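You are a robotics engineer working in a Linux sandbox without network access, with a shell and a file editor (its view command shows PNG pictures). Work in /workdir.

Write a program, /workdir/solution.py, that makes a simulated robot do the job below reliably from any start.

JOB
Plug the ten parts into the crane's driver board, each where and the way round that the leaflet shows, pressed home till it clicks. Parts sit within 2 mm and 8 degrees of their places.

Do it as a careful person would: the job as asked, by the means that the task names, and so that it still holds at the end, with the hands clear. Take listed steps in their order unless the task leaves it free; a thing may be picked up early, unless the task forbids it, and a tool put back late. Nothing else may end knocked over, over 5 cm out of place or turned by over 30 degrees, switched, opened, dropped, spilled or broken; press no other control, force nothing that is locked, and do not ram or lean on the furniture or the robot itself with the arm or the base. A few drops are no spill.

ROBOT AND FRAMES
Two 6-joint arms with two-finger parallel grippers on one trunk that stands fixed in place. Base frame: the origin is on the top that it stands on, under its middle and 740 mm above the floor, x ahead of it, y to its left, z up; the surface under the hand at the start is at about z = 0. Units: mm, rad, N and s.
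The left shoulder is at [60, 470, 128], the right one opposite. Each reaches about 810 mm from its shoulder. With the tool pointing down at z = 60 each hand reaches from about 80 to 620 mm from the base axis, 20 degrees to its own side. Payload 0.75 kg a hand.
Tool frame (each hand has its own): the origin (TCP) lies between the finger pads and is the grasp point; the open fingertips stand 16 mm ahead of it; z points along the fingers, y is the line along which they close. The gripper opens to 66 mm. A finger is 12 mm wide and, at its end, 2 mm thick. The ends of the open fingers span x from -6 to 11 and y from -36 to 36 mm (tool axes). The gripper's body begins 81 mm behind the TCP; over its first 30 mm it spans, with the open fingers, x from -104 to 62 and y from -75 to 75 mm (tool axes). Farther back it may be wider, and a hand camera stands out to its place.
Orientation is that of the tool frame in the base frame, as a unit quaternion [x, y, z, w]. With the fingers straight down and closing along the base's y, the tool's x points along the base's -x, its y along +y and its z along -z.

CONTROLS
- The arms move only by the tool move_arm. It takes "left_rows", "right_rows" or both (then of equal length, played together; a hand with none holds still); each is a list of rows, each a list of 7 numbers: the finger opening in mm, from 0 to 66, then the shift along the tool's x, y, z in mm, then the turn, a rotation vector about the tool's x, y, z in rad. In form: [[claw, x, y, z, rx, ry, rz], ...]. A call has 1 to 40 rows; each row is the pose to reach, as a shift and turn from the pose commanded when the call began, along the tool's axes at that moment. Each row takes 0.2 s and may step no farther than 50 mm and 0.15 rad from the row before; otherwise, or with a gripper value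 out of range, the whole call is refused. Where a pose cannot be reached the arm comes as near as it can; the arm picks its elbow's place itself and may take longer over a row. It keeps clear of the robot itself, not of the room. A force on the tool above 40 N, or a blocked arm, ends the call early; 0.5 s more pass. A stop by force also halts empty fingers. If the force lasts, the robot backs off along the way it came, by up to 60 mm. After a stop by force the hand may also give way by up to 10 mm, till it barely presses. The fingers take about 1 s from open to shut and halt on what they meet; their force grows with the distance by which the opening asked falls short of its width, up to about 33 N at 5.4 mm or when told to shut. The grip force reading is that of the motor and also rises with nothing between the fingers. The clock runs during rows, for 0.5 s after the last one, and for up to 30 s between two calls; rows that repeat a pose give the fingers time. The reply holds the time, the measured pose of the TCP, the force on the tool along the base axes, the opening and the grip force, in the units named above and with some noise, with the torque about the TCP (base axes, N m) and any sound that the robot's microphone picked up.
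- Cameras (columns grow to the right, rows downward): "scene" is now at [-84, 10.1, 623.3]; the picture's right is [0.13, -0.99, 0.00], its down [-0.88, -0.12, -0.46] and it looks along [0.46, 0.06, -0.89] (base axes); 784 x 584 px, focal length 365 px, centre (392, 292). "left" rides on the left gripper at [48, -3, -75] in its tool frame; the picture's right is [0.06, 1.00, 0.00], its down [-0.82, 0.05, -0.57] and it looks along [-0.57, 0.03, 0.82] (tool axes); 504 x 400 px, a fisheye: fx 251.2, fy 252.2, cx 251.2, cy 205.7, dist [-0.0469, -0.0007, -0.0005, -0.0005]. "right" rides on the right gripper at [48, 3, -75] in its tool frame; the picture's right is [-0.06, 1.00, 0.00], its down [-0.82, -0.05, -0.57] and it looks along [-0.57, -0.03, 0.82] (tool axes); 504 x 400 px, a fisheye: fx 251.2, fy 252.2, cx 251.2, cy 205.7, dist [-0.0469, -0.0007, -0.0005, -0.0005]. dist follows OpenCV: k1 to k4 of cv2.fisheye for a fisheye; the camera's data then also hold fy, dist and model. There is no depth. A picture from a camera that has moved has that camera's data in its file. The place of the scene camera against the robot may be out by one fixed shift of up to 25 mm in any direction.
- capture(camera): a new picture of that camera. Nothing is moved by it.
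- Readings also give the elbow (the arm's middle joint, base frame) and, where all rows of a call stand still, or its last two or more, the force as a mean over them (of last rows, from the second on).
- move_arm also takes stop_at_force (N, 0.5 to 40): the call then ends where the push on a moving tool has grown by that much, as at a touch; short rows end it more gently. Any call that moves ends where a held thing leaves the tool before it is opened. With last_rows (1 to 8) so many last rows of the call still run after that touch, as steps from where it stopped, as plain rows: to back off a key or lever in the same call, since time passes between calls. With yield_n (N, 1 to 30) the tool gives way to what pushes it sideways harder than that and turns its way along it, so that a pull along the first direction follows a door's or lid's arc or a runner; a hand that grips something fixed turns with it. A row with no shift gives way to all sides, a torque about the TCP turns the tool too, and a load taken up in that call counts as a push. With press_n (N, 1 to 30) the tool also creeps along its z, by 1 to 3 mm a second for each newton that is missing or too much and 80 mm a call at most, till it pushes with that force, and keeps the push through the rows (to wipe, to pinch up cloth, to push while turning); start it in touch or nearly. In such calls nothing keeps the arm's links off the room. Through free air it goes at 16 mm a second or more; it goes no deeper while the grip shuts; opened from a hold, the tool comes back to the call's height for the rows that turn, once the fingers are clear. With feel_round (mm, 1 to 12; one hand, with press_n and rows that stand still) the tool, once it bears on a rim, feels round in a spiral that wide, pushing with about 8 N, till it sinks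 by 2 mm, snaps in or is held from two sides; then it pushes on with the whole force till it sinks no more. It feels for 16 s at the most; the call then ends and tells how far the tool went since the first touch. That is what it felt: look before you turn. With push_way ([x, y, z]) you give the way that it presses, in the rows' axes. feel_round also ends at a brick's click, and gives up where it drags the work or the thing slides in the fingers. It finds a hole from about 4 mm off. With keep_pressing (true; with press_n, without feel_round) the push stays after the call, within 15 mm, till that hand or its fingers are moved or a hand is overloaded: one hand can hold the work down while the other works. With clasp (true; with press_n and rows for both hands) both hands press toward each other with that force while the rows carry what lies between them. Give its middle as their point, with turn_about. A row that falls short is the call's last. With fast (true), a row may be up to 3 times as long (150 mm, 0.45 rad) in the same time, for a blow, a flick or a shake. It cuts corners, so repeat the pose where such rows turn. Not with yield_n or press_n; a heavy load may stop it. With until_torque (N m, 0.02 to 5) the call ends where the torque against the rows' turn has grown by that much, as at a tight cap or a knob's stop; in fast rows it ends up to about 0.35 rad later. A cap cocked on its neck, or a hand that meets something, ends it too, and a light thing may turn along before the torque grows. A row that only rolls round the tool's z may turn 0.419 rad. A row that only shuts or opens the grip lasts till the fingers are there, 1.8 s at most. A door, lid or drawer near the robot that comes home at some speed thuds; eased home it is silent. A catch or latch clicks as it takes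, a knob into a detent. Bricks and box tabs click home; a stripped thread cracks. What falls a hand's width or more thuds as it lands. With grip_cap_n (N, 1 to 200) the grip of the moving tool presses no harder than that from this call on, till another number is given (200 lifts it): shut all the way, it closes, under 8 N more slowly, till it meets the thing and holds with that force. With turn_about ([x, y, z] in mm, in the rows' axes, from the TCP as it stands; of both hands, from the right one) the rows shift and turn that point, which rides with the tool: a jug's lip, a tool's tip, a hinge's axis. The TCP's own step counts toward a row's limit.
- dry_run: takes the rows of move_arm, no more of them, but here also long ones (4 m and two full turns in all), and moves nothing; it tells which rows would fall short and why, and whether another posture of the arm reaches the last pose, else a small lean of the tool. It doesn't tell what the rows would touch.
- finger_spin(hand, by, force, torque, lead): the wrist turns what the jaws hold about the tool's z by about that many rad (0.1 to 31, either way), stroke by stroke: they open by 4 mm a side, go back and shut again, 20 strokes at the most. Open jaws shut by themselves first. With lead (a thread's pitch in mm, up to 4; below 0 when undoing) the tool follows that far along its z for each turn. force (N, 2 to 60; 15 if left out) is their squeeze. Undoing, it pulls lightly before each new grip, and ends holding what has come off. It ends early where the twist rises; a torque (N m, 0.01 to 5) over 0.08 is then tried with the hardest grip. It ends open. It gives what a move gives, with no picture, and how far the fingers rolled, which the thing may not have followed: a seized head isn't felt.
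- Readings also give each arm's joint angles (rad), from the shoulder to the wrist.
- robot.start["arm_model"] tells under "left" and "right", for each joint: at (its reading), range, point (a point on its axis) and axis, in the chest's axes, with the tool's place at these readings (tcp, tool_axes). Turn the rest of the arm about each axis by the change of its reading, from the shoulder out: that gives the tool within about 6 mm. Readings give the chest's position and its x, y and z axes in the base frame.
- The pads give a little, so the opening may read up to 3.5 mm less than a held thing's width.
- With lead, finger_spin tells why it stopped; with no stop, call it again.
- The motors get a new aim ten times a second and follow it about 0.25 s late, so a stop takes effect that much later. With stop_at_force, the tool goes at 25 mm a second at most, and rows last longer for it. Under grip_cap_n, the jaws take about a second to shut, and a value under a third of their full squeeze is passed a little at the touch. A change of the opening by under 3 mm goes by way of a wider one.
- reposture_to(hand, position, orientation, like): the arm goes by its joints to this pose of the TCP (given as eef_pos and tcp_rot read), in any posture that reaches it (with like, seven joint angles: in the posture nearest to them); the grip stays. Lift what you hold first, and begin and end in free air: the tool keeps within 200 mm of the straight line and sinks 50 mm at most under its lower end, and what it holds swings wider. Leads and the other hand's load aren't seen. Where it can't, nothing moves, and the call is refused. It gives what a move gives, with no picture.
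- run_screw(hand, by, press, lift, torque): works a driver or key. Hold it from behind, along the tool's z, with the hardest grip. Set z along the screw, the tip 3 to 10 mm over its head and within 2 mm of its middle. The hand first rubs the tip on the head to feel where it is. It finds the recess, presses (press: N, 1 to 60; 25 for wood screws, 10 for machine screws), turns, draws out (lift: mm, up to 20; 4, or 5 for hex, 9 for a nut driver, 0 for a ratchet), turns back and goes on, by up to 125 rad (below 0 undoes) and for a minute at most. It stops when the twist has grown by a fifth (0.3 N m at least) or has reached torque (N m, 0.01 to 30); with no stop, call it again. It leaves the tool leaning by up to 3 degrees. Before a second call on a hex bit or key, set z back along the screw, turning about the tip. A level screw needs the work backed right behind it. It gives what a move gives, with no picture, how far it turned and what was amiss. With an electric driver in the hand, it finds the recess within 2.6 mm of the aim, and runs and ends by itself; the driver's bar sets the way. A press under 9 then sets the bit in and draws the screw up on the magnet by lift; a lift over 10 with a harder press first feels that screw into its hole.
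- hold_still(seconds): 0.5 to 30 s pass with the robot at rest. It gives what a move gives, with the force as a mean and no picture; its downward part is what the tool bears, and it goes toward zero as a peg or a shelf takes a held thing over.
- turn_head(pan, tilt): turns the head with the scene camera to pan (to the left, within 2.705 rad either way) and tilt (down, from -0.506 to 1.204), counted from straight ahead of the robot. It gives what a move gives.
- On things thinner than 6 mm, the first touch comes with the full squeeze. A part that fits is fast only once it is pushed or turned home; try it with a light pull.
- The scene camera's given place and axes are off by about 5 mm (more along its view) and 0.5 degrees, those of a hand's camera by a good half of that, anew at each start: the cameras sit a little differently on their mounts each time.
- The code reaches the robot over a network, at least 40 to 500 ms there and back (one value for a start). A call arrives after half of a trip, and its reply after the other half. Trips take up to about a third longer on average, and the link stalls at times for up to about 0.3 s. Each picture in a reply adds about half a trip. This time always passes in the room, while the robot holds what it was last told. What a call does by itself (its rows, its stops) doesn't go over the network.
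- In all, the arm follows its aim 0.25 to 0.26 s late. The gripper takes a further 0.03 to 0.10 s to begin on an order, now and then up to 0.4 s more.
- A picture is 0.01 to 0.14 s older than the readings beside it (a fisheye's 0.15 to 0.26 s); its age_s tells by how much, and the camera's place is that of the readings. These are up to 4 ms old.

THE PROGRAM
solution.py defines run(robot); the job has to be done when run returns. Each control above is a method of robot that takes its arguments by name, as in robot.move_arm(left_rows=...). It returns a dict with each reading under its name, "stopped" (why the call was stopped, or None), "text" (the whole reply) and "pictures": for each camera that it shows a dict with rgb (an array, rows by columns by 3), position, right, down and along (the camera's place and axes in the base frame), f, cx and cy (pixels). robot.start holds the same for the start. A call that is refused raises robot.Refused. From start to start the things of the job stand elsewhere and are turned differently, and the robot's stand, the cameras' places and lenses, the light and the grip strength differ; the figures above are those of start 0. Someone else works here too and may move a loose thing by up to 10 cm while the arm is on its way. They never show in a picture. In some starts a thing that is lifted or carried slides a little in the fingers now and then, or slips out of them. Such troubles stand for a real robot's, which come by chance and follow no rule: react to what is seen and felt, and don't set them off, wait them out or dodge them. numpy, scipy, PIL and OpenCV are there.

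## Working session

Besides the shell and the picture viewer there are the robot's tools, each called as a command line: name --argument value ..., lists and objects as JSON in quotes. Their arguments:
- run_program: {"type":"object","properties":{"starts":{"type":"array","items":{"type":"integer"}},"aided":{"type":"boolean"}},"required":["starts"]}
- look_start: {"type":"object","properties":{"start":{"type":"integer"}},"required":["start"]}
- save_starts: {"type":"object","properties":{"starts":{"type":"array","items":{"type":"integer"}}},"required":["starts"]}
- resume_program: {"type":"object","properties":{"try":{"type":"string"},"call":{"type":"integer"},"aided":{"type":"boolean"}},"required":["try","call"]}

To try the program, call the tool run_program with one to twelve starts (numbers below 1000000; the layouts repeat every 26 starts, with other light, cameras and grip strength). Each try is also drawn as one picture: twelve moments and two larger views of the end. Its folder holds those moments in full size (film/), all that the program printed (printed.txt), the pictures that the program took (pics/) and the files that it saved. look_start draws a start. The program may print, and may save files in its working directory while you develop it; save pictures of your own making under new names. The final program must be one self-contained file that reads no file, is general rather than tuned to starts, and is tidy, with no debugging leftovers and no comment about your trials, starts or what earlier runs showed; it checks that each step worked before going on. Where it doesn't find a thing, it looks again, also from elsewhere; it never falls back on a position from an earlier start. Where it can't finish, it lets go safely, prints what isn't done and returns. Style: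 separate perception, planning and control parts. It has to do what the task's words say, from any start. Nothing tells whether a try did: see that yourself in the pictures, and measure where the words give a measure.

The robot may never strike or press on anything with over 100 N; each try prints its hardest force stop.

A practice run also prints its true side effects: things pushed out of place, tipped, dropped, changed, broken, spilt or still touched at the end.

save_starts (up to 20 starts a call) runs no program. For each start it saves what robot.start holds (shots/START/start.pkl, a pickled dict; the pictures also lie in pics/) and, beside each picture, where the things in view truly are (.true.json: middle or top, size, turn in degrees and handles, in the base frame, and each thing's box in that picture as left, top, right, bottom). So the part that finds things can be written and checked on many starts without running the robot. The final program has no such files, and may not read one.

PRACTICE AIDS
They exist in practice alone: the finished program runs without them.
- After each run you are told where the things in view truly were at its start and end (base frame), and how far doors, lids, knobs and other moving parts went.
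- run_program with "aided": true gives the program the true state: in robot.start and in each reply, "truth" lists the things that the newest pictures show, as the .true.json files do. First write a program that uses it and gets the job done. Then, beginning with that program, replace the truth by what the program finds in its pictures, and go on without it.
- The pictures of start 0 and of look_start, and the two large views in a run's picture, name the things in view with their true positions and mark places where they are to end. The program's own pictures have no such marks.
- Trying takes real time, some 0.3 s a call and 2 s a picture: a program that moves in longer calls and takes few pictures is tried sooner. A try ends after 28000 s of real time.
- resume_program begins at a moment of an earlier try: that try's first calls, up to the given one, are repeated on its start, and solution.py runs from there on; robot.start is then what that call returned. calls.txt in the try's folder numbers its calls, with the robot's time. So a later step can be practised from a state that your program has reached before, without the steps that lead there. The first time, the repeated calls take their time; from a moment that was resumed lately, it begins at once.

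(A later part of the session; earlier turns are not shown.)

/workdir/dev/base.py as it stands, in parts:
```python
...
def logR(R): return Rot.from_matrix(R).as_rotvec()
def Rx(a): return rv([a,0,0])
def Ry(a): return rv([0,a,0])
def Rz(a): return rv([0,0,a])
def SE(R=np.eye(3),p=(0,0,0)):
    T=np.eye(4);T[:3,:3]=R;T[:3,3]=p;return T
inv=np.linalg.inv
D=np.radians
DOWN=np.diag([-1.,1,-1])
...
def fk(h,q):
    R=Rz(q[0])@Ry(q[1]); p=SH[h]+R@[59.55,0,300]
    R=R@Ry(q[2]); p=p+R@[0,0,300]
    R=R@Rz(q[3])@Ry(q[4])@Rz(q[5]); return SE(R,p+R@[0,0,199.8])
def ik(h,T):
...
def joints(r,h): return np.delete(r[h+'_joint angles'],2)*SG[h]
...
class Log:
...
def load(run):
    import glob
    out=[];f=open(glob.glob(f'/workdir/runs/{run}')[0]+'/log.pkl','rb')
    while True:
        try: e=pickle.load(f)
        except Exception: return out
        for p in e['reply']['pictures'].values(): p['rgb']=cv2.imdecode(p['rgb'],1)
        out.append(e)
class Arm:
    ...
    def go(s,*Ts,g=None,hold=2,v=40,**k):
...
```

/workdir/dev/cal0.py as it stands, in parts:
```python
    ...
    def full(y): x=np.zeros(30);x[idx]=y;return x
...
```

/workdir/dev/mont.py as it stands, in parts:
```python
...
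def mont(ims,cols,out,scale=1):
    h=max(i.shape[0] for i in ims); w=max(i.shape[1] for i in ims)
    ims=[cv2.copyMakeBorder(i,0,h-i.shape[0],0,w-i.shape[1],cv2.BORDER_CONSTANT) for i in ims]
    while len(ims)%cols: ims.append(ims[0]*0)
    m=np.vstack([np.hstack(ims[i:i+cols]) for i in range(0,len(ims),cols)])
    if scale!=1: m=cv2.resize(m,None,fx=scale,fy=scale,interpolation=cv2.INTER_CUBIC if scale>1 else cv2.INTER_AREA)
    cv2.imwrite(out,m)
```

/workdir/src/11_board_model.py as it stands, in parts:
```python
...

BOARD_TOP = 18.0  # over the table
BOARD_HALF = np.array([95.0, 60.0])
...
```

```bash
cd /workdir && cat dev/base.py dev/cal0.py dev/parts0.py dev/viz.py dev/mont.py dev/build.py solution.py; ls runs/006_start10 runs/006_start10/pics | head -30
```

```text
import numpy as np, os, time, pickle, cv2
from scipy.spatial.transform import Rotation as Rot
np.set_printoptions(precision=2,suppress=True,linewidth=170)
def rv(w): return cv2.Rodrigues(np.asarray(w,float))[0]
def logR(R): return Rot.from_matrix(R).as_rotvec()
def Rx(a): return rv([a,0,0])
def Ry(a): return rv([0,a,0])
def Rz(a): return rv([0,0,a])
def SE(R=np.eye(3),p=(0,0,0)):
    T=np.eye(4);T[:3,:3]=R;T[:3,3]=p;return T
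inv=np.linalg.inv
D=np.radians
DOWN=np.diag([-1.,1,-1])
SH={'left':np.array([60,470,128.]),'right':np.array([60,-470,128.])}
SG={'left':np.array([-1,1,1,-1,1,-1.]),'right':np.ones(6)}
LO=np.array([-3.054,-1.815,0.035,-3.054,-1.832,-3.054]);HI=np.array([3.054,1.221,3.106,3.054,2.199,3.054])
def fk(h,q):
    R=Rz(q[0])@Ry(q[1]); p=SH[h]+R@[59.55,0,300]
    R=R@Ry(q[2]); p=p+R@[0,0,300]
    R=R@Rz(q[3])@Ry(q[4])@Rz(q[5]); return SE(R,p+R@[0,0,199.8])
def ik(h,T):
    w=T[:3,3]-199.8*T[:3,2]-SH[h]; a=np.hypot(59.55,300); off=np.arctan2(59.55,300); d=np.linalg.norm(w)
    c=(d*d-a*a-9e4)/(600*a)
    if abs(c)>1: return None
    e=np.arccos(c); q0=np.arctan2(w[1],w[0])
    q1=np.arctan2(np.hypot(w[0],w[1]),w[2])-np.arctan2(300*np.sin(e),a+300*np.cos(e))-off; q2=e+off
    M=(Rz(q0)@Ry(q1+q2)).T@T[:3,:3]
    q=np.array([q0,q1,q2,np.arctan2(M[1,2],M[0,2]),np.arccos(M[2,2]),np.arctan2(M[2,1],-M[2,0])])
    return q
def ok(h,T,m=0.05):
    q=ik(h,T); return q is not None and (q>LO+m).all() and (q<HI-m).all() and q[2]>0.55 and q[4]>0.3
def meas(r,h): return SE(Rot.from_quat(r[h+'_tcp_rot']).as_matrix(),r[h+'_eef_pos'])
def joints(r,h): return np.delete(r[h+'_joint angles'],2)*SG[h]
def camT(p): return SE(np.array([p['right'],p['down'],p['along']]).T,p['position'])
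class Log:
    def __init__(s,robot):
        s.robot=robot;s.start=robot.start;s.Refused=robot.Refused;s.f=open('log.pkl','wb');s.note=None;s.n=0;s._put('start',{},robot.start)
    def _put(s,n,k,r):
        r=dict(r); r['pictures']={c:{**p,'rgb':cv2.imencode('.png',p['rgb'])[1]} for c,p in r.get('pictures',{}).items()}
        pickle.dump(dict(n=s.n,call=n,args=k,reply=r,note=s.note,wall=time.time()),s.f); s.f.flush(); s.n+=1
    def __getattr__(s,n):
        def f(**k):
            r=getattr(s.robot,n)(**k); s._put(n,k,r); return r
        return f
def load(run):
    import glob
    out=[];f=open(glob.glob(f'/workdir/runs/{run}')[0]+'/log.pkl','rb')
    while True:
        try: e=pickle.load(f)
        except Exception: return out
        for p in e['reply']['pictures'].values(): p['rgb']=cv2.imdecode(p['rgb'],1)
        out.append(e)
class Arm:
    def __init__(s,robot,h):
        s.robot=robot; s.h=h; s.T=meas(robot.start,h); s.g=66; s.r=robot.start
    def send(s,Ts,**k):
        rows=[]
        for T in Ts:
            M=inv(s.T)@T; rows.append([float(x) for x in (s.g,*M[:3,3],*logR(M[:3,:3]))])
        s.robot.note=dict(h=s.h,cmd=Ts[-1])
        s.r=s.robot.move_arm(**{s.h+'_rows':rows},**k); s.T=Ts[-1]
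        if s.r['stopped']: print('STOP',s.r['text'])
        return s.r
    def go(s,*Ts,g=None,hold=2,v=40,**k):
        if g is not None: s.g=g
        P=[];A=s.T
        for T in Ts:
            q0=ik(s.h,A);q1=ik(s.h,T)
            n=1
            while True:
                L=[A]+[fk(s.h,q0+(q1-q0)*i/n) for i in range(1,n+1)]
                if all(np.linalg.norm((inv(a)@b)[:3,3])<v and np.linalg.norm(logR((inv(a)@b)[:3,:3]))<0.145 for a,b in zip(L,L[1:])): break
                n+=1
            P+=L[1:];A=T
        P+=P[-1:]*hold
        for i in range(0,len(P),40): s.send(P[i:i+40],**k)
        return s.r
    def cap(s,tag=None):
        s.robot.note=dict(h=s.h,cmd=s.T,meas=meas(s.r,s.h),q=joints(s.r,s.h),w=s.r[s.h+'_grip_width'],tag=tag)
        return s.robot.capture(camera=s.h)
def project(p,X):
    X=np.asarray(X,float)
    if 'dist' not in p: return X[...,:2]/X[...,2:]*p['f']+[p['cx'],p['cy']]
    r=np.hypot(X[...,0],X[...,1])+1e-12; t=np.arctan2(r,X[...,2]); k=p['dist']; t2=t*t
    d=t*(1+t2*(k[0]+t2*(k[1]+t2*(k[2]+t2*k[3]))))/r
    return X[...,:2]*d[...,None]*[p['f'],p['fy']]+[p['cx'],p['cy']]
def unproject(p,uv):
    m=(np.asarray(uv,float)-[p['cx'],p['cy']])/[p['f'],p.get('fy',p['f'])]; d=np.linalg.norm(m,axis=-1)+1e-12
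    if 'dist' not in p: t=np.arctan(d)
    else:
        t=d.copy();k=p['dist']
        for _ in range(8): t2=t*t; t=d/(1+t2*(k[0]+t2*(k[1]+t2*(k[2]+t2*k[3]))))
    return np.concatenate([m*(np.sin(t)/d)[...,None],np.cos(t)[...,None]],-1)
def ap(T,X): return np.asarray(X,float)@T[:3,:3].T+T[:3,3]
def crop(p,c,half,size=300,up=None):
    c=np.asarray(c,float); z=c/np.linalg.norm(c); up=camT(p)[2,:3] if up is None else up
    x=np.cross(z,up); x/=np.linalg.norm(x); y=np.cross(z,x); g=np.linspace(-half,half,size)
    uv=project(p,c+g[None,:,None]*x+g[:,None,None]*y).astype(np.float32)
    return cv2.remap(p['rgb'],uv,None,cv2.INTER_CUBIC)[...,::-1].copy()
import sys; sys.path.insert(0,'/workdir/dev')
import base,pickle,time,json,os
from sol import *
from scipy.optimize import least_squares
bf=BoardFinder()
def getobs(run):
    f=f'/workdir/dev/obs_{run}.pkl'
    if os.path.exists(f): return pickle.load(open(f,'rb'))
    L=base.load(run); B=pose(rot(-Z*np.pi/2),[360,225,14]); O=[]; last={}
    for e in L:
        if e['call']=='move_arm': last=e['reply']
        if e['call']=='capture':
            h=e['note']['h'];p=Picture(e['reply']['pictures'][h]); g,s=bf.search(p,invert(p.pose)@B); r=bf.measure(p,g)
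            O.append((e['note'],p,r,last))
    pickle.dump((L[0]['reply'],O),open(f,'wb')); return L[0]['reply'],O
def calib(s,O,h,idx,verbose=True):
    K=Kinematics(s,h); K2=Kinematics(s,h); B=pose(rot(-Z*np.pi/2),[360,225,18])
    XX=[invert(n['meas'])@p.pose for n,p,r,_ in O if n['h']==h]
    X0=pose(Rotation.from_matrix([x[:3,:3] for x in XX]).mean().as_matrix(),np.mean([x[:3,3] for x in XX],0))
    V=[(K.inverse(p.pose@invert(X0)),p,r) for n,p,r,_ in O if n['h']==h and r and n['tag']=='board' and len(r[1])>12]
    def grav(q):
        z=lambda q:(lambda e,w,t:0.8*e[2]+w[2]+1.0*(t[2,3]-100*t[2,2]))(*K.links(q))
        return np.array([(z(q+1e-4*v)-z(q))/1e-4 for v in np.eye(6)])/[1,800,600,100,100,1]
    G=[grav(q) for q,_,_ in V]
    def tool(x,q,g=None):
        g=grav(q) if g is None else g
        S=pose(shift=K.shoulder); K2.upper=K.upper+100*x[24]; K2.fore=K.fore+100*x[25]
        return S@pose(rot(x[21:24]),x[18:21]*100)@invert(S)@K2.forward(q+x[:6]+x[12:18]*g)
    mount=lambda x:X0@pose(rot(x[9:12]),x[6:9]*100)
    def res(x): return np.concatenate([(p.pixels(apply(invert(tool(x,q,g)@mount(x))@B,r[1]))-r[2]).ravel() for (q,p,r),g in zip(V,G)])
    idx=list(idx)
    def full(y): x=np.zeros(30);x[idx]=y;return x
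    o=least_squares(lambda y:np.r_[res(full(y)),y*20],np.zeros(len(idx))); x=full(o.x)
    if verbose: print(h,len(V),'rms',res(x).std().round(2),[a for a in (x*1e3).round().astype(int).reshape(-1,6).tolist() if any(a)])
    return (lambda cam:tool(x,K.inverse(cam@invert(X0)))),mount(x),X0
if __name__=='__main__':
  for st in (10,5,7,14):
    s,O=getobs(f'006_start{st}'); print(st,[len(r[1]) if r else 0 for n,p,r,_ in O if n['tag']=='board'])
    for h in ('left','right'):
        for idx in (range(12),[*range(12),18,19,20],[*range(12),*range(18,24)],[*range(12),24,25],range(26)): X0=calib(s,O,h,idx)[2]
        0 and print('   X0',X0[:3,3],rotvec(X0).round(4).tolist())
from cal0 import *
from viz import *
import collections
IDX=[*range(12),*range(18,24)]
KN={k.name:k for k in KINDS}
if not os.path.exists('dev/G.pkl'):
  G=collections.defaultdict(list)
  for st in (5,7):
    s,O=getobs(f'006_start{st}'); cal={h:calib(s,O,h,IDX,0) for h in ('left','right')}
    for e in base.load(f'005_start{st}'):
        if e['call']=='capture':
            h=e['note']['h'];t=e['note']['tag'];p=Picture(e['reply']['pictures'][h]); p.pose=cal[h][0](p.pose)@cal[h][1]
            G[(st,t['name'],t['tilt'],h)].append((p,t))
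  pickle.dump(G,open('dev/G.pkl','wb'))
G=pickle.load(open('dev/G.pkl','rb'))
if __name__=='__main__':
  ims=[];F={}
  for key,l in G.items():
    t=l[0][1];k=KN[t['name']];c=np.array(t['centre']); fl=6*(t['foot_top_z'][0]>3)
    V=[PartView(p,p.pose,k,c,6) for p,_ in l]; V=V[1:]+V[:1]; t0=time.time()
    f=locate_part(V[:2],c,fl); t1=time.time(); T=fit_part(V,f[0][1],lambda p:np.zeros(1)); F[key]=T
    print(key,len(l),apply(T,k.shape.centre)-c,round(heading(T[:,0])/DEG-t['yaw']),round(np.arccos(T[2,2])/DEG,1),np.array([x[0] for x in f[:6]]).round(),round(t1-t0,1))
    ims.append(overlay(V[1],fit_part(V[1:2],T,lambda p:np.zeros(1))))
  mont(ims,6,'/tmp/a.png'); pickle.dump(F,open('dev/F.pkl','wb'))
import numpy as np,cv2
from mont import mont
def grid(im,x0,y0,S,step=10,gam=0.5):
    im=(np.clip(im/255,0,1)**gam*280).clip(0,255).astype(np.uint8)[...,::-1].copy(); o=im.copy()
    for x in range(int(np.ceil(x0/step))*step,int(x0+im.shape[1]/S)+1,step):
        cv2.line(o,(int((x-x0)*S),0),(int((x-x0)*S),9999),(255,255,0)); cv2.putText(im,str(x),(int((x-x0)*S)-10,12),0,.4,(0,0,255))
    for y in range(int(np.ceil(y0/step))*step,int(y0+im.shape[0]/S)+1,step):
        cv2.line(o,(0,int((y-y0)*S)),(9999,int((y-y0)*S)),(255,255,0)); cv2.putText(im,str(y),(2,int((y-y0)*S)+4),0,.4,(0,0,255))
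    return cv2.addWeighted(im,.8,o,.2,0)
def overlay(view,part,size=260,text=''):
    import sol
    s=size/max(view.rgb.shape[:2]); im=cv2.resize(view.rgb.astype(np.uint8)[...,::-1],None,fx=s,fy=s,interpolation=cv2.INTER_CUBIC)
    if part is not None:
        sh=view.kind.shape; c=view.to_camera@part; idx,_=sh.visible_edges(sol.invert(c)[:3,3])
        for u in (view.picture.pixels(sol.apply(c,sh.points[idx]))-view.origin+.5)*s-.5: cv2.circle(im,(int(u[0]*8),int(u[1]*8)),5,(255,255,0),-1,cv2.LINE_AA,3)
    cv2.putText(im,text,(2,12),0,.42,(0,0,0),3);cv2.putText(im,text,(2,12),0,.42,(255,255,255))
    return im
import sys,cv2,numpy as np
def mont(ims,cols,out,scale=1):
    h=max(i.shape[0] for i in ims); w=max(i.shape[1] for i in ims)
    ims=[cv2.copyMakeBorder(i,0,h-i.shape[0],0,w-i.shape[1],cv2.BORDER_CONSTANT) for i in ims]
    while len(ims)%cols: ims.append(ims[0]*0)
    m=np.vstack([np.hstack(ims[i:i+cols]) for i in range(0,len(ims),cols)])
    if scale!=1: m=cv2.resize(m,None,fx=scale,fy=scale,interpolation=cv2.INTER_CUBIC if scale>1 else cv2.INTER_AREA)
    cv2.imwrite(out,m)
import glob,sys
def source(): return ''.join(open(f).read() for f in sorted(glob.glob('/workdir/src/*.py')))
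open('/workdir/dev/sol.py','w').write(source())
import sys; sys.path.insert(0,'/workdir/dev')
from base import *
def tool(p,yaw=0,pitch=0,roll=0): return SE(Rz(D(yaw))@Ry(-D(pitch))@Rx(D(roll))@DOWN,p)
def run(robot):
    st=int(os.getcwd().split('start')[-1]); robot=Log(robot)
    A={h:Arm(robot,h) for h in ('left','right')}
    home={'left':tool([300,480,200],0),'right':tool([280,-350,200],40)}
    b=np.array([t for t in robot.start['truth'] if 'socketed' in t['name']][0]['centre'])
    rng=np.random.default_rng(st)
    A['right'].go(home['right'])
    for h,a in A.items():
        Ts=[]
        while len(Ts)<22:
            T=tool([rng.uniform(150,450),rng.uniform(-50,380) if h=='left' else rng.uniform(-120,260),rng.uniform(80,170)],rng.uniform(-180,180),rng.uniform(-45,60),rng.uniform(-45,45))
            d=ap(inv(T),b)-[48,0,-75]; n=np.linalg.norm(d); cam=ap(T,[48,0,-75])
            P=ap(T,[[x,y,z] for x in (-104,62) for y in (-75,75) for z in (-81,-130)]+[[0,0,-240]])
            if ok(h,T) and n<300 and d@[-.3,0,.954]/n>0.95 and cam[2]/n>0.6 and P[:,2].min()>70 and (P[:,0]-0.6*P[:,2]).max()<470 and P[:,0].min()>90: Ts.append(T)
        Ts.sort(key=lambda T:ik(h,T)[5])
        for T in Ts: a.go(T); a.cap('board')
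        for g in (66,50,35,20,10,0,66):
            a.go(tool([350,-20 if h=='left' else -60,80],-60 if h=='left' else 60),g=g); a.cap('finger')
        a.go(home[h])
    L,R=A['left'],A['right']
    if st in (7,14):
        R.go(tool([345,75,55],90,50))
        for g in (20,):
            for yaw in (90,45,0,-45,-90,-135,-180):
                L.go(tool([345,165,52],yaw),g=g); L.cap('pair'); R.cap('pair')
    else:
        T=tool([357,195,55],0); L.go(T,g=0)
        for z in range(50,8,-3):
            T=tool([357,195,z],0); L.go(T); L.cap('touch')
            if L.r['stopped'] or abs(L.r['left_ft_force'][2])>22: break
        L.go(tool([357,195,70],0))
runs/006_start10:
calls.txt
film
film.png
log.pkl
pics
printed.txt
solution.py

runs/006_start10/pics:
000_left.json
000_left.png
000_right.json
000_right.png
000_scene.json
000_scene.png
004_left.json
004_left.png
006_left.json
006_left.png
008_left.json
008_left.png
011_left.json
011_left.png
014_left.json
014_left.png
016_left.json
016_left.png
018_left.json
018_left.png
```

View /workdir/start0/pics/000_scene.png

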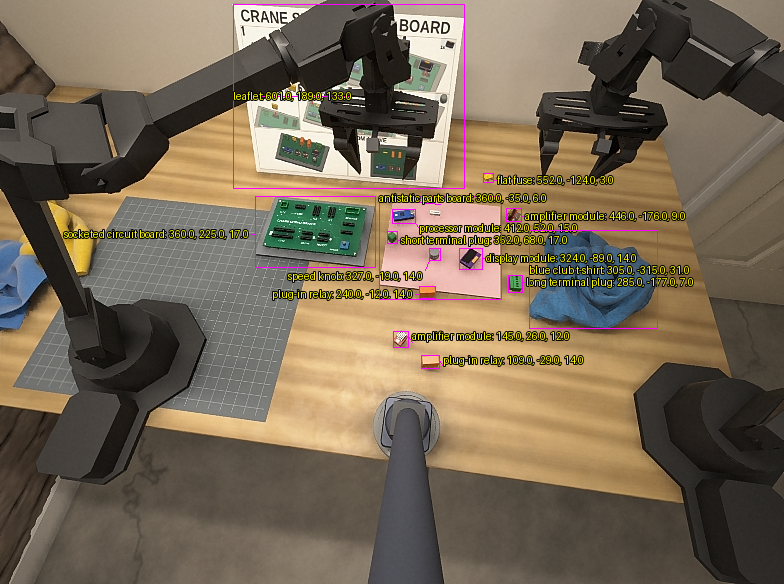

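```bash
cd /workdir && ls runs/004_start0/pics/*.png && cat > /tmp/t.py <<'E'
import glob,cv2
from mont import mont
fs=sorted(glob.glob('/workdir/runs/004_start0/pics/*left.png'))
print(fs)
mont([cv2.imread(f) for f in fs],4,'/tmp/a.png',0.7)
E
./py /tmp/t.py >/dev/null
```

```text
runs/004_start0/pics/000_left.png
runs/004_start0/pics/000_right.png
runs/004_start0/pics/000_scene.png
runs/004_start0/pics/002_scene.png
runs/004_start0/pics/004_left.png
runs/004_start0/pics/006_left.png
runs/004_start0/pics/009_left.png
runs/004_start0/pics/011_left.png
runs/004_start0/pics/013_left.png
runs/004_start0/pics/016_left.png
runs/004_start0/pics/018_left.png
runs/004_start0/pics/020_left.png
runs/004_start0/pics/023_left.png
runs/004_start0/pics/025_left.png
runs/004_start0/pics/027_left.png
runs/004_start0/pics/030_left.png
runs/004_start0/pics/032_left.png
runs/004_start0/pics/035_left.png
runs/004_start0/pics/037_left.png
runs/004_start0/pics/039_left.png
runs/004_start0/pics/042_left.png
runs/004_start0/pics/044_left.png
```

View /tmp/a.png

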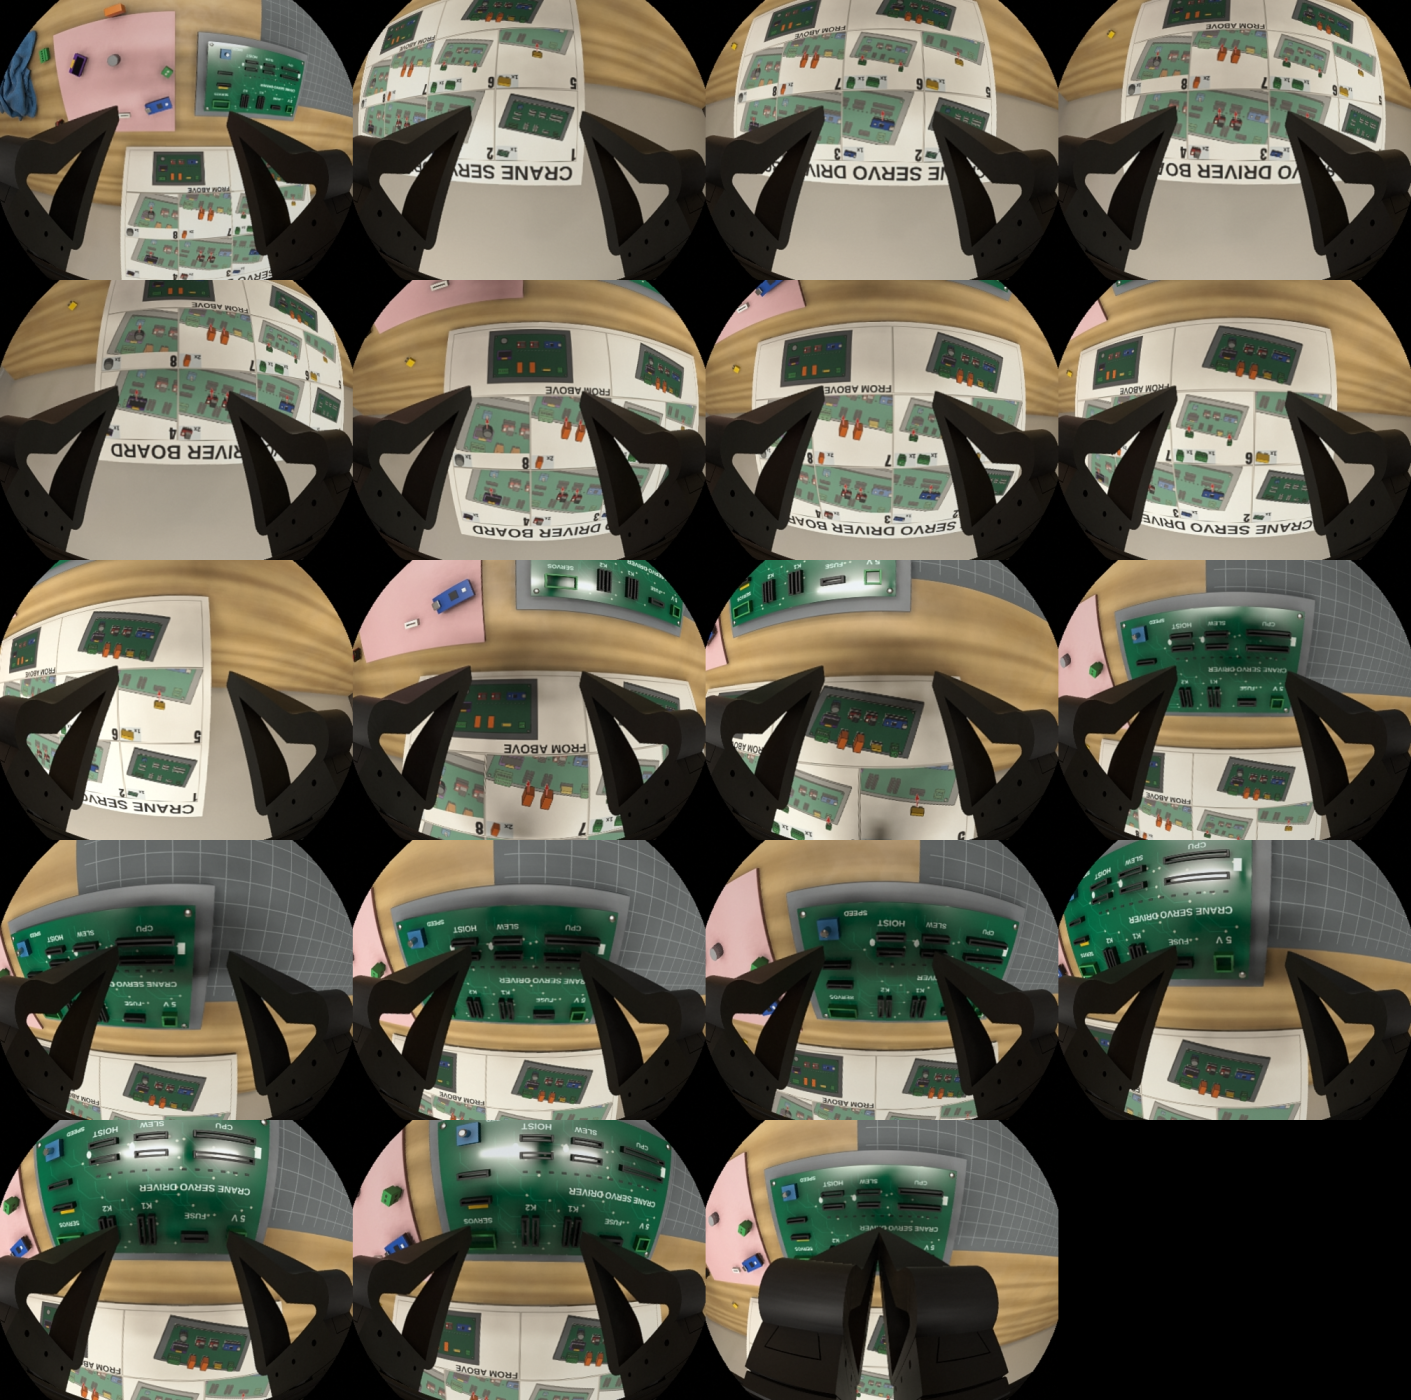

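```bash
cd /workdir && cat > /tmp/t.py <<'E'
import glob,cv2,numpy as np
from mont import mont
def c(f,x0,y0,x1,y1):
    im=cv2.imread('/workdir/runs/004_start0/pics/%s_left.png'%f)[y0:y1,x0:x1][::-1,::-1]
    im=cv2.resize(im,None,fx=5,fy=5,interpolation=cv2.INTER_CUBIC)
    return ((im/255)**0.65*280).clip(0,255).astype(np.uint8)
mont([c('023',135,160,285,270),c('025',150,175,310,290)],2,'/tmp/a.png',0.9)
E
./py /tmp/t.py >/dev/null
```

```text
(no output)
```

View /tmp/a.png

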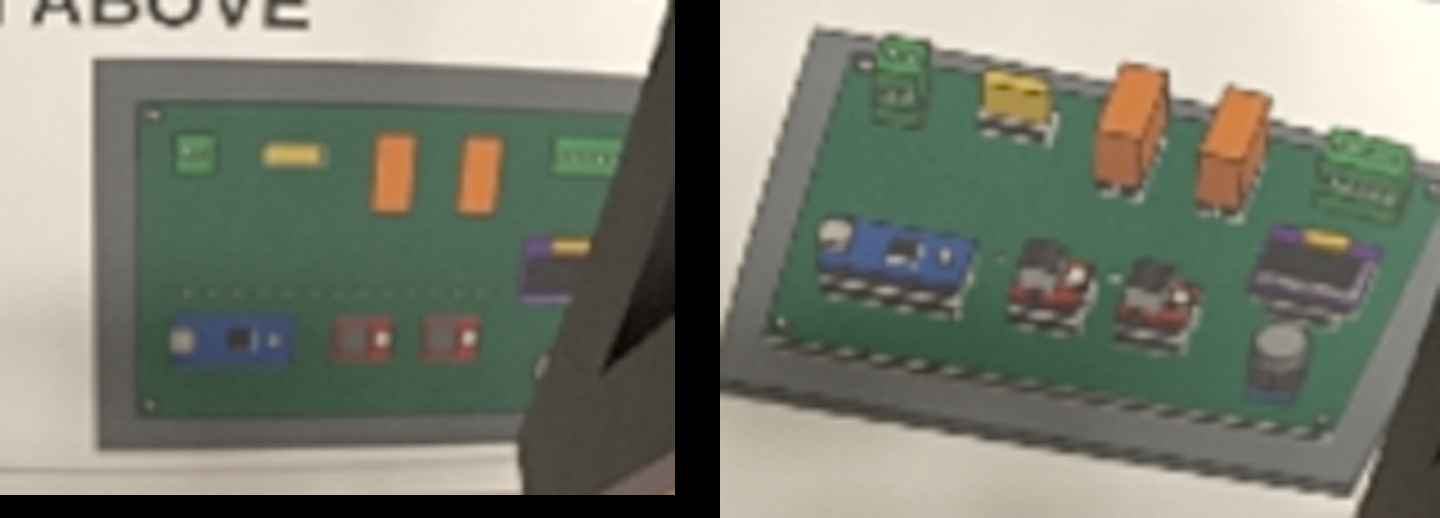

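```bash
cd /workdir && sed -i 's/^BOARD_TOP = 18.0/BOARD_TOP = 19.0/' src/11_board_model.py && cat runs/005_start0/solution.py | sed -n 1,60p; python3 -c "import matplotlib; print(matplotlib.__version__)"
```

```text
import sys; sys.path.insert(0,'/workdir/dev')
from base import *
def tool(p,yaw=0,pitch=0,roll=0): return SE(Rz(D(yaw))@Ry(-D(pitch))@Rx(D(roll))@DOWN,p)
def friction(robot):
    L=Arm(robot,'left')
    T0=tool([360,225,80]); L.go(T0); q0=ik('left',T0)
    for i in range(3):
        robot.note=dict(h='left',cmd=L.T); robot.hold_still(seconds=2)
    for s in list(range(0,10))+list(range(10,-10,-1))+list(range(-10,1)):
        L.send([fk('left',q0+s*np.array([.003,-.003,.003,.005,.005,.005]))])
    print(robot.dry_run(left_rows=[[66,0,0,0,0,0,0]]))
    print(robot.dry_run(left_rows=[[66,-500,0,0,0,0,0]]))
    for g in (60,50,40,30,20,10,5,0,66):
        L.go(T0,g=g); L.cap('finger'); print(g,L.r['left_grip_width'],L.r['time_s'],L.r['left_gripper_force'])
def board(robot):
    L=Arm(robot,'left')
    b=np.array([t for t in robot.start['truth'] if 'socketed' in t['name']][0]['centre'])
    rng=np.random.default_rng(0)
    for yaw in (0,45,90,0,-45,-90,-135,-180,-200):
        for k in range(5):
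            T=tool([b[0]+rng.uniform(-45,45),b[1]+rng.uniform(-70,70),rng.uniform(70,110)],yaw+rng.uniform(-15,15),rng.uniform(-20,30),rng.uniform(-15,15))
            if ok('left',T): L.go(T); L.cap('board')
def parts(robot):
    A={h:Arm(robot,h) for h in ('left','right')}
    home={'left':tool([300,330,180],-40),'right':tool([280,-350,180],40)}
    for h in A: A[h].go(home[h])
    done=set()
    for t in robot.start['truth']:
        if t.get('size',[99])[0]>50 or (t['name'],t['tilt']//45) in done: continue
        done.add((t['name'],t['tilt']//45))
        c=np.array(t['centre']); h='left' if c[1]>0 else 'right'; a=A[h]
        rad=np.degrees(np.arctan2(c[1]-SH[h][1],c[0]-60))
        for dy,pit in ((-150,15),(-100,35),(-50,35),(0,-5),(0,40),(50,35),(100,35),(150,15)):
            T=tool([0,0,0],rad+dy,pit); R=T[:3,:3]
            d=R@[-0.1,0,1]; cam=R@[48,0,-75]
            tipz=48 if c[1]>-130 else 70
            s=(tipz-(R@[5,0,16])[2]+cam[2]-c[2])/-d[2]
            T[:3,3]=c-s*d-cam
            body=T@[0,0,-110,1]
            if ok(h,T) and body[0]<500: a.go(T); a.cap(t)
        a.go(home[h])
def run(robot):
    st=int(os.getcwd().split('start')[-1]); robot=Log(robot); t=time.time()
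    {0:friction,10:board}.get(st,parts)(robot)
    print('wall',t,time.time())Traceback (most recent call last):
  File "<string>", line 1, in <module>
    import matplotlib; print(matplotlib.__version__)
    ^^^^^^^^^^^^^^^^^
ModuleNotFoundError: No module named 'matplotlib'
```

```bash
cd /workdir && cat >> dev/viz.py <<'E'
def plot(series,title='',w=460,h=260,dots=True):
    im=np.full((h,w,3),255,np.uint8); cols=[(200,0,0),(0,140,0),(0,0,220),(0,150,200),(180,0,180),(120,120,0),(0,0,0)]
    series=[(np.arange(len(s)),np.asarray(s,float)) if np.ndim(s[0])==0 else (np.asarray(s[0],float),np.asarray(s[1],float)) for s in series]
    xs=np.concatenate([s[0] for s in series]);ys=np.concatenate([s[1] for s in series]); x0,x1,y0,y1=xs.min(),xs.max()+1e-9,ys.min(),ys.max()+1e-9
    P=lambda x,y:(int(45+(x-x0)/(x1-x0)*(w-55)),int(h-20-(y-y0)/(y1-y0)*(h-40)))
    def ticks(a,b):
        s=10**np.floor(np.log10((b-a)/4)); s*=min(k for k in (1,2,5,10) if (b-a)/s/k<=9); return np.arange(np.ceil(a/s),np.floor(b/s)+1)*s
    for y in ticks(y0,y1): cv2.line(im,P(x0,y),P(x1,y),(225,)*3); cv2.putText(im,'%.4g'%y,(1,P(x0,y)[1]+4),0,.35,(0,0,0))
    for x in ticks(x0,x1): cv2.line(im,P(x,y0),P(x,y1),(225,)*3); cv2.putText(im,'%.4g'%x,(P(x,y0)[0]-8,h-5),0,.35,(0,0,0))
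    for i,(x,y) in enumerate(series):
        pts=np.array([P(a,b) for a,b in zip(x,y)]); 
        if dots!='only': cv2.polylines(im,[pts],False,cols[i%7],1,cv2.LINE_AA)
        if dots: [cv2.circle(im,tuple(map(int,p)),1,cols[i%7],-1) for p in pts]
    cv2.putText(im,title,(50,13),0,.45,(0,0,0)); return im
E
cat > solution.py <<'E'
import sys; sys.path.insert(0,'/workdir/dev')
from base import *
def tool(p,yaw=0,pitch=0,roll=0): return SE(Rz(D(yaw))@Ry(-D(pitch))@Rx(D(roll))@DOWN,p)
def run(robot):
    st=int(os.getcwd().split('start')[-1]); robot=Log(robot)
    L=Arm(robot,'left'); T0=tool([340,200,70],-90); L.go(T0,g=20); q0=ik('left',T0); rng=np.random.default_rng(st)
    def send(qs,tag,**k):
        rows=[]
        for q in qs:
            T=fk('left',q); M=inv(L.T)@T; rows.append([float(x) for x in (L.g,*M[:3,3],*logR(M[:3,:3]))])
        robot.note=dict(q=qs[-1],tag=tag); L.T=T; return robot.move_arm(left_rows=rows,**k)
    band=np.array([9,24,16,9,12,12])*1e-3
    if st==1:
        for i in range(15): send([q0],'still')
        for s in list(range(-5,25))+list(range(25,-5,-1)): send([q0+band+s*1e-3],'ramp')
        for s in list(range(25,-5,-1)): send([q0-band+s*1e-3],'ramp')
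        for i in range(10): send([q0-band-4e-3],'ramp')
    if st==2:
        for n,a in ((6,2),(10,2),(16,1.6)):
          for i in range(10):
            q=q0+rng.normal(0,.006,6)
            send([q+band*(-1)**(k//2)*(0.8+(a-.8)*(1-k//2*2/n)) for k in range(n)]+[q],f'dither{n}')
    if st==3:
        for n in (1,3,6):
          for i in range(12):
            q=q0+rng.normal(0,.006,6); sg=np.array([1,1,1,1,1,1])
            send([q-sg*(band+.02)]*2+[q+sg*(band-.015*(1-(k+1)/n)) for k in range(n)],f'oneway{n}')
            send([q],f'centre{n}')
E
```

```text
(no output)
```

run_program --starts '[1,2,3]' --aided true

```text
start 1: the program ran to its end; ended at 120 s after 116 calls; force stops 0; side effects: none; picture: runs/007_start1/film.png
truly, at the start (base frame, mm): processor module middle [166.0, -77.0, 9.0], turned -85.0 degrees; amplifier module middle [442.0, -111.0, 12.0], turned 64.0 degrees; amplifier module middle [388.0, -128.0, 18.0], turned 5.0 degrees; display module middle [174.0, 4.0, 8.0], turned 77.0 degrees; plug-in relay middle [258.0, -207.0, 14.0], turned 162.0 degrees; plug-in relay middle [434.0, 56.0, 14.0], turned 33.0 degrees; flat fuse middle [390.0, 32.0, 9.0], turned 100.0 degrees; short terminal plug middle [266.0, 26.0, 17.0], turned -25.0 degrees; long terminal plug middle [403.0, -188.0, 11.0], turned 135.0 degrees; speed knob middle [323.0, 40.0, 14.0], turned 176.0 degrees; blue club t-shirt middle [255.0, -315.0, 31.0], its own corners (two of the hem, then the upper outer ends) [[251.0, -311.0, 31.0], [257.0, -329.0, 1.0], [276.0, -258.0, 1.0], [311.0, -409.0, 1.0]], the middle of its top edge [324.0, -319.0, 2.0], 19% lying open; socketed circuit board middle [310.0, 225.0, 17.0], turned -90.0 degrees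; antistatic parts board middle [310.0, -35.0, 6.0], turned -90.0 degrees; leaflet middle [572.0, 136.0, 133.0], turned -91.0 degrees
truly, at the end (base frame, mm): processor module middle [166.0, -77.0, 9.0], turned -85.0 degrees; amplifier module middle [442.0, -111.0, 12.0], turned 64.0 degrees; amplifier module middle [388.0, -128.0, 18.0], turned 5.0 degrees; display module middle [174.0, 4.0, 8.0], turned 77.0 degrees; plug-in relay middle [258.0, -207.0, 14.0], turned 162.0 degrees; plug-in relay middle [434.0, 56.0, 14.0], turned 33.0 degrees; flat fuse middle [390.0, 32.0, 9.0], turned 100.0 degrees; short terminal plug middle [266.0, 26.0, 17.0], turned -25.0 degrees; long terminal plug middle [403.0, -188.0, 11.0], turned 135.0 degrees; speed knob middle [323.0, 40.0, 14.0], turned 176.0 degrees; socketed circuit board middle [310.0, 225.0, 17.0], turned -90.0 degrees; leaflet middle [572.0, 136.0, 133.0], turned -91.0 degrees; antistatic parts board middle [310.0, -35.0, 6.0], turned -90.0 degrees; blue club t-shirt middle [255.0, -315.0, 31.0], its own corners (two of the hem, then the upper outer ends) [[251.0, -311.0, 31.0], [257.0, -329.0, 1.0], [276.0, -258.0, 1.0], [311.0, -409.0, 1.0]], the middle of its top edge [324.0, -319.0, 2.0], 19% lying open

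start 2: the program crashed; ended at 4 s after 2 calls; force stops 0; side effects: none; picture: runs/007_start2/film.png
truly, at the start (base frame, mm): processor module middle [405.0, -48.0, 15.0], turned 14.0 degrees; amplifier module middle [194.0, 35.0, 12.0], turned -147.0 degrees; amplifier module middle [220.0, -165.0, 12.0], turned -168.0 degrees; display module middle [126.0, -93.0, 8.0], turned -142.0 degrees; plug-in relay middle [265.0, -189.0, 20.0], turned 33.0 degrees; plug-in relay middle [393.0, -143.0, 20.0], turned -89.0 degrees; flat fuse middle [242.0, -31.0, 6.0], turned -165.0 degrees; short terminal plug middle [412.0, -237.0, 11.0], turned 16.0 degrees; long terminal plug middle [310.0, 20.0, 17.0], turned -151.0 degrees; speed knob middle [306.0, -30.0, 14.0], turned 79.0 degrees; socketed circuit board middle [360.0, 175.0, 17.0], turned -90.0 degrees; leaflet middle [605.0, 100.0, 133.0], turned -94.0 degrees; antistatic parts board middle [360.0, -85.0, 6.0], turned -90.0 degrees; blue club t-shirt middle [305.0, -365.0, 31.0], its own corners (two of the hem, then the upper outer ends) [[301.0, -361.0, 31.0], [307.0, -379.0, 1.0], [326.0, -308.0, 1.0], [361.0, -459.0, 1.0]], the middle of its top edge [374.0, -369.0, 2.0], 19% lying open
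truly, at the end (base frame, mm): processor module middle [405.0, -48.0, 15.0], turned 14.0 degrees; amplifier module middle [194.0, 35.0, 12.0], turned -147.0 degrees; amplifier module middle [220.0, -165.0, 12.0], turned -168.0 degrees; display module middle [126.0, -93.0, 8.0], turned -142.0 degrees; plug-in relay middle [265.0, -189.0, 20.0], turned 33.0 degrees; plug-in relay middle [393.0, -143.0, 20.0], turned -89.0 degrees; flat fuse middle [242.0, -31.0, 6.0], turned -165.0 degrees; short terminal plug middle [412.0, -237.0, 11.0], turned 16.0 degrees; long terminal plug middle [310.0, 20.0, 17.0], turned -151.0 degrees; speed knob middle [306.0, -30.0, 14.0], turned 79.0 degrees; socketed circuit board middle [360.0, 175.0, 17.0], turned -90.0 degrees; leaflet middle [605.0, 100.0, 133.0], turned -94.0 degrees; antistatic parts board middle [360.0, -85.0, 6.0], turned -90.0 degrees; blue club t-shirt middle [305.0, -365.0, 31.0], its own corners (two of the hem, then the upper outer ends) [[301.0, -361.0, 31.0], [307.0, -379.0, 1.0], [326.0, -308.0, 1.0], [361.0, -459.0, 1.0]], the middle of its top edge [374.0, -369.0, 2.0], 19% lying open
Traceback (most recent call last):
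  File "solution.py", line 22, in run
    send([q+band*(-1)**(k//2)*(0.8+(a-.8)*(1-k//2*2/n)) for k in range(n)]+[q],f'dither{n}')
    ~~~~^^^^^^^^^^^^^^^^^^^^^^^^^^^^^^^^^^^^^^^^^^^^^^^^^^^^^^^^^^^^^^^^^^^^^^^^^^^^^^^^^^^^
  File "solution.py", line 11, in send
    robot.note=dict(q=qs[-1],tag=tag); L.T=T; return robot.move_arm(left_rows=rows,**k)
                                                     ~~~~~~~~~~~~~~^^^^^^^^^^^^^^^^^^^^
  File "/workdir/dev/base.py", line 43, in f
    r=getattr(s.robot,n)(**k); s._put(n,k,r); return r
Refused: row 3 steps farther than a row can; nothing moved

start 3: the program crashed; ended at 3 s after 2 calls; force stops 0; side effects: none; picture: runs/007_start3/film.png
truly, at the start (base frame, mm): processor module middle [184.0, -63.0, 9.0], turned 47.0 degrees; amplifier module middle [250.0, -281.0, 11.0], turned -92.0 degrees; amplifier module middle [478.0, -50.0, 12.0], turned -92.0 degrees; display module middle [194.0, -138.0, 8.0], turned -33.0 degrees; plug-in relay middle [327.0, -93.0, 20.0], turned 160.0 degrees; plug-in relay middle [396.0, -1.0, 16.0], turned 176.0 degrees; flat fuse middle [254.0, -14.0, 7.0], turned -158.0 degrees; short terminal plug middle [452.0, -269.0, 7.0], turned -102.0 degrees; long terminal plug middle [387.0, -156.0, 17.0], turned 171.0 degrees; speed knob middle [479.0, -127.0, 11.0], turned -179.0 degrees; antistatic parts board middle [360.0, -135.0, 6.0], turned -90.0 degrees; socketed circuit board middle [360.0, 125.0, 17.0], turned -90.0 degrees; blue club t-shirt middle [305.0, -415.0, 31.0], its own corners (two of the hem, then the upper outer ends) [[301.0, -411.0, 31.0], [307.0, -429.0, 1.0], [326.0, -358.0, 1.0], [361.0, -509.0, 1.0]], the middle of its top edge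 [374.0, -419.0, 2.0], 19% lying open; leaflet middle [622.0, 88.0, 133.0], turned -87.0 degrees
truly, at the end (base frame, mm): processor module middle [184.0, -63.0, 9.0], turned 47.0 degrees; amplifier module middle [250.0, -281.0, 11.0], turned -92.0 degrees; amplifier module middle [478.0, -50.0, 12.0], turned -92.0 degrees; display module middle [194.0, -138.0, 8.0], turned -33.0 degrees; plug-in relay middle [327.0, -93.0, 20.0], turned 160.0 degrees; plug-in relay middle [396.0, -1.0, 16.0], turned 176.0 degrees; flat fuse middle [254.0, -14.0, 7.0], turned -158.0 degrees; short terminal plug middle [452.0, -269.0, 7.0], turned -102.0 degrees; long terminal plug middle [387.0, -156.0, 17.0], turned 171.0 degrees; speed knob middle [479.0, -127.0, 11.0], turned -179.0 degrees; socketed circuit board middle [360.0, 125.0, 17.0], turned -90.0 degrees; antistatic parts board middle [360.0, -135.0, 6.0], turned -90.0 degrees; blue club t-shirt middle [305.0, -415.0, 31.0], its own corners (two of the hem, then the upper outer ends) [[301.0, -411.0, 31.0], [307.0, -429.0, 1.0], [326.0, -358.0, 1.0], [361.0, -509.0, 1.0]], the middle of its top edge [374.0, -419.0, 2.0], 19% lying open; leaflet middle [622.0, 88.0, 133.0], turned -87.0 degrees
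Traceback (most recent call last):
  File "solution.py", line 27, in run
    send([q-sg*(band+.02)]*2+[q+sg*(band-.015*(1-(k+1)/n)) for k in range(n)],f'oneway{n}')
    ~~~~^^^^^^^^^^^^^^^^^^^^^^^^^^^^^^^^^^^^^^^^^^^^^^^^^^^^^^^^^^^^^^^^^^^^^^^^^^^^^^^^^^^
  File "solution.py", line 11, in send
    robot.note=dict(q=qs[-1],tag=tag); L.T=T; return robot.move_arm(left_rows=rows,**k)
                                                     ~~~~~~~~~~~~~~^^^^^^^^^^^^^^^^^^^^
  File "/workdir/dev/base.py", line 43, in f
    r=getattr(s.robot,n)(**k); s._put(n,k,r); return r
Refused: row 3 steps farther than a row can; nothing moved
```

```bash
cd /workdir && cat >> dev/base.py <<'E'
def fine(r,h):
    q=joints(r,h); T=fk(h,q); J=np.array([(fk(h,q+1e-5*v)[:3,3]-T[:3,3])*1e5 for v in np.eye(6)]).T
    return q+np.linalg.lstsq(np.r_[J/0.03,np.eye(6)/3e-4],np.r_[(r[h+'_eef_pos']-T[:3,3]-[-.2,0,-.1])/0.03,np.zeros(6)],rcond=None)[0]
E
cat > /tmp/t.py <<'E'
from base import *
from viz import *
L=[e for e in load('007_start1') if e['note'] and 'q' in e['note']]
C=np.array([e['note']['q'] for e in L]); Q=np.array([fine(e['reply'],'left') for e in L]); P=np.array([e['reply']['left_eef_pos'] for e in L])
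ims=[plot([(C[:,j]-C[0,j])*1e3,(Q[:,j]-C[0,j])*1e3],f'J{j+1}') for j in range(6)]
ims.append(plot(list((P-P[0]).T),'pos')); ims.append(plot(list(np.array([e['reply']['left_ft_force'] for e in L]).T),'force'))
ims.append(plot(list((P[:15]-P[0]).T),'pos'))
mont(ims,3,'/tmp/a.png')
E
./py /tmp/t.py
```

```text
(no output)
```

View /tmp/a.png

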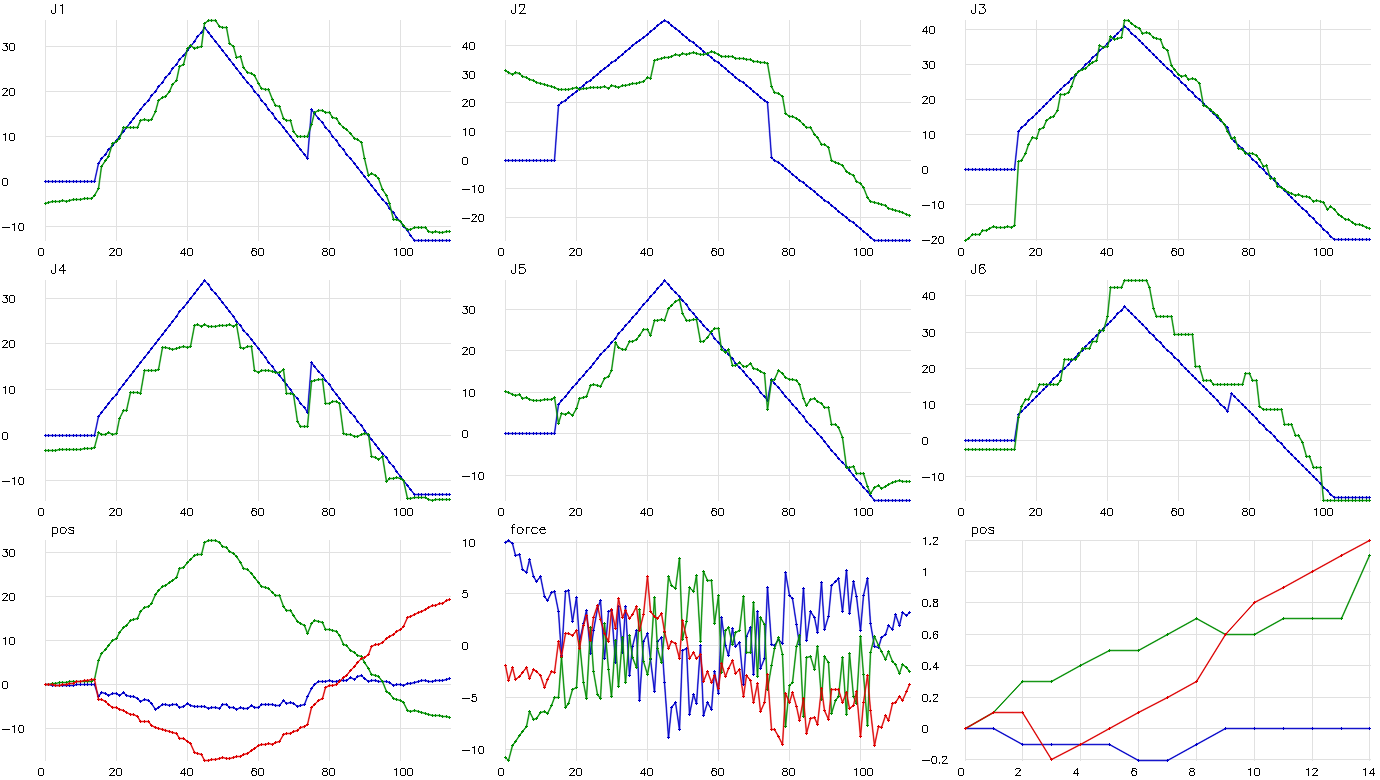

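```bash
cd /workdir && cat >> dev/base.py <<'E'
def jac(h,q):
    T=fk(h,q); return np.array([np.r_[(A[:3,3]-T[:3,3])*1e5,logR(A[:3,:3]@T[:3,:3].T)*1e5] for A in [fk(h,q+1e-5*v) for v in np.eye(6)]]).T
def tau(r,h): return jac(h,joints(r,h)).T@np.r_[np.array(r[h+'_ft_force'])/1e3,r[h+'_wrist_torque']]
E
cat > /tmp/t.py <<'E'
from base import *
from viz import *
L=[e for e in load('007_start1') if e['note'] and 'q' in e['note']]
C=np.array([e['note']['q'] for e in L]); Q=np.array([fine(e['reply'],'left') for e in L]); P=np.array([e['reply']['left_eef_pos'] for e in L])
TA=np.array([tau(e['reply'],'left') for e in L])
ims=[plot([TA[:,j],(C-Q)[:,j]*[100,200,100,30,30,10][j]],f'J{j+1}') for j in range(6)]
E=np.array([ (P[i]-fk('left',C[i])[:3,3]) for i in range(len(L))])
ims.append(plot(list(E.T),'pos err'))
ims.append(plot([np.diff([e['reply']['time_s'] for e in L])],'dt'))
mont(ims,3,'/tmp/a.png')
print(L[30]['reply']['text']);print(L[5]['reply']['text'])
E
./py /tmp/t.py | cut -c1-200 | grep -v right
```

```text
time_s: 34.5
left_eef_pos: [335.8, 214.6, 53.9]
left_tcp_rot: [0.712, 0.702, 0.004, -0.033]
left_ft_force: [3.4, -4.9, 3.5]
left_wrist_torque: [-0.04, 0.12, 0.06]
left_grip_width: 20.2
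left_gripper_force: 0.1
left_joint angles: [0.754, 0.243, 0.0, 1.857, -0.014, 1.107, -0.826]
left_elbow: [155.0, 381.0, 405.0]
left joints allow a turn about the tool's z of: [2.094, -3.84]
chest position: [-0.0, 0.0, 128.1]
chest axes: [[1.0, 0.0, 0.0], [0.0, 1.0, 0.0], [0.0, 0.0, 1.0]]
head pan, tilt: [-0.002, 1.129]
time_s: 9.3
left_eef_pos: [340.0, 196.7, 63.1]
left_tcp_rot: [0.707, 0.707, -0.002, -0.01]
left_ft_force: [7.4, -8.3, -2.6]
left_mean force: [7.62, -8.17, -3.0]
left_wrist_torque: [0.05, 0.14, 0.06]
left_grip_width: 20.2
left_gripper_force: 0.0
left_joint angles: [0.771, 0.246, 0.0, 1.815, 0.003, 1.1, -0.801]
left_elbow: [154.0, 378.9, 403.9]
left joints allow a turn about the tool's z of: [2.269, -3.84]
chest position: [-0.0, 0.0, 128.1]
chest axes: [[1.0, 0.0, 0.0], [0.0, 1.0, 0.0], [0.0, 0.0, 1.0]]
head pan, tilt: [-0.002, 1.129]
```

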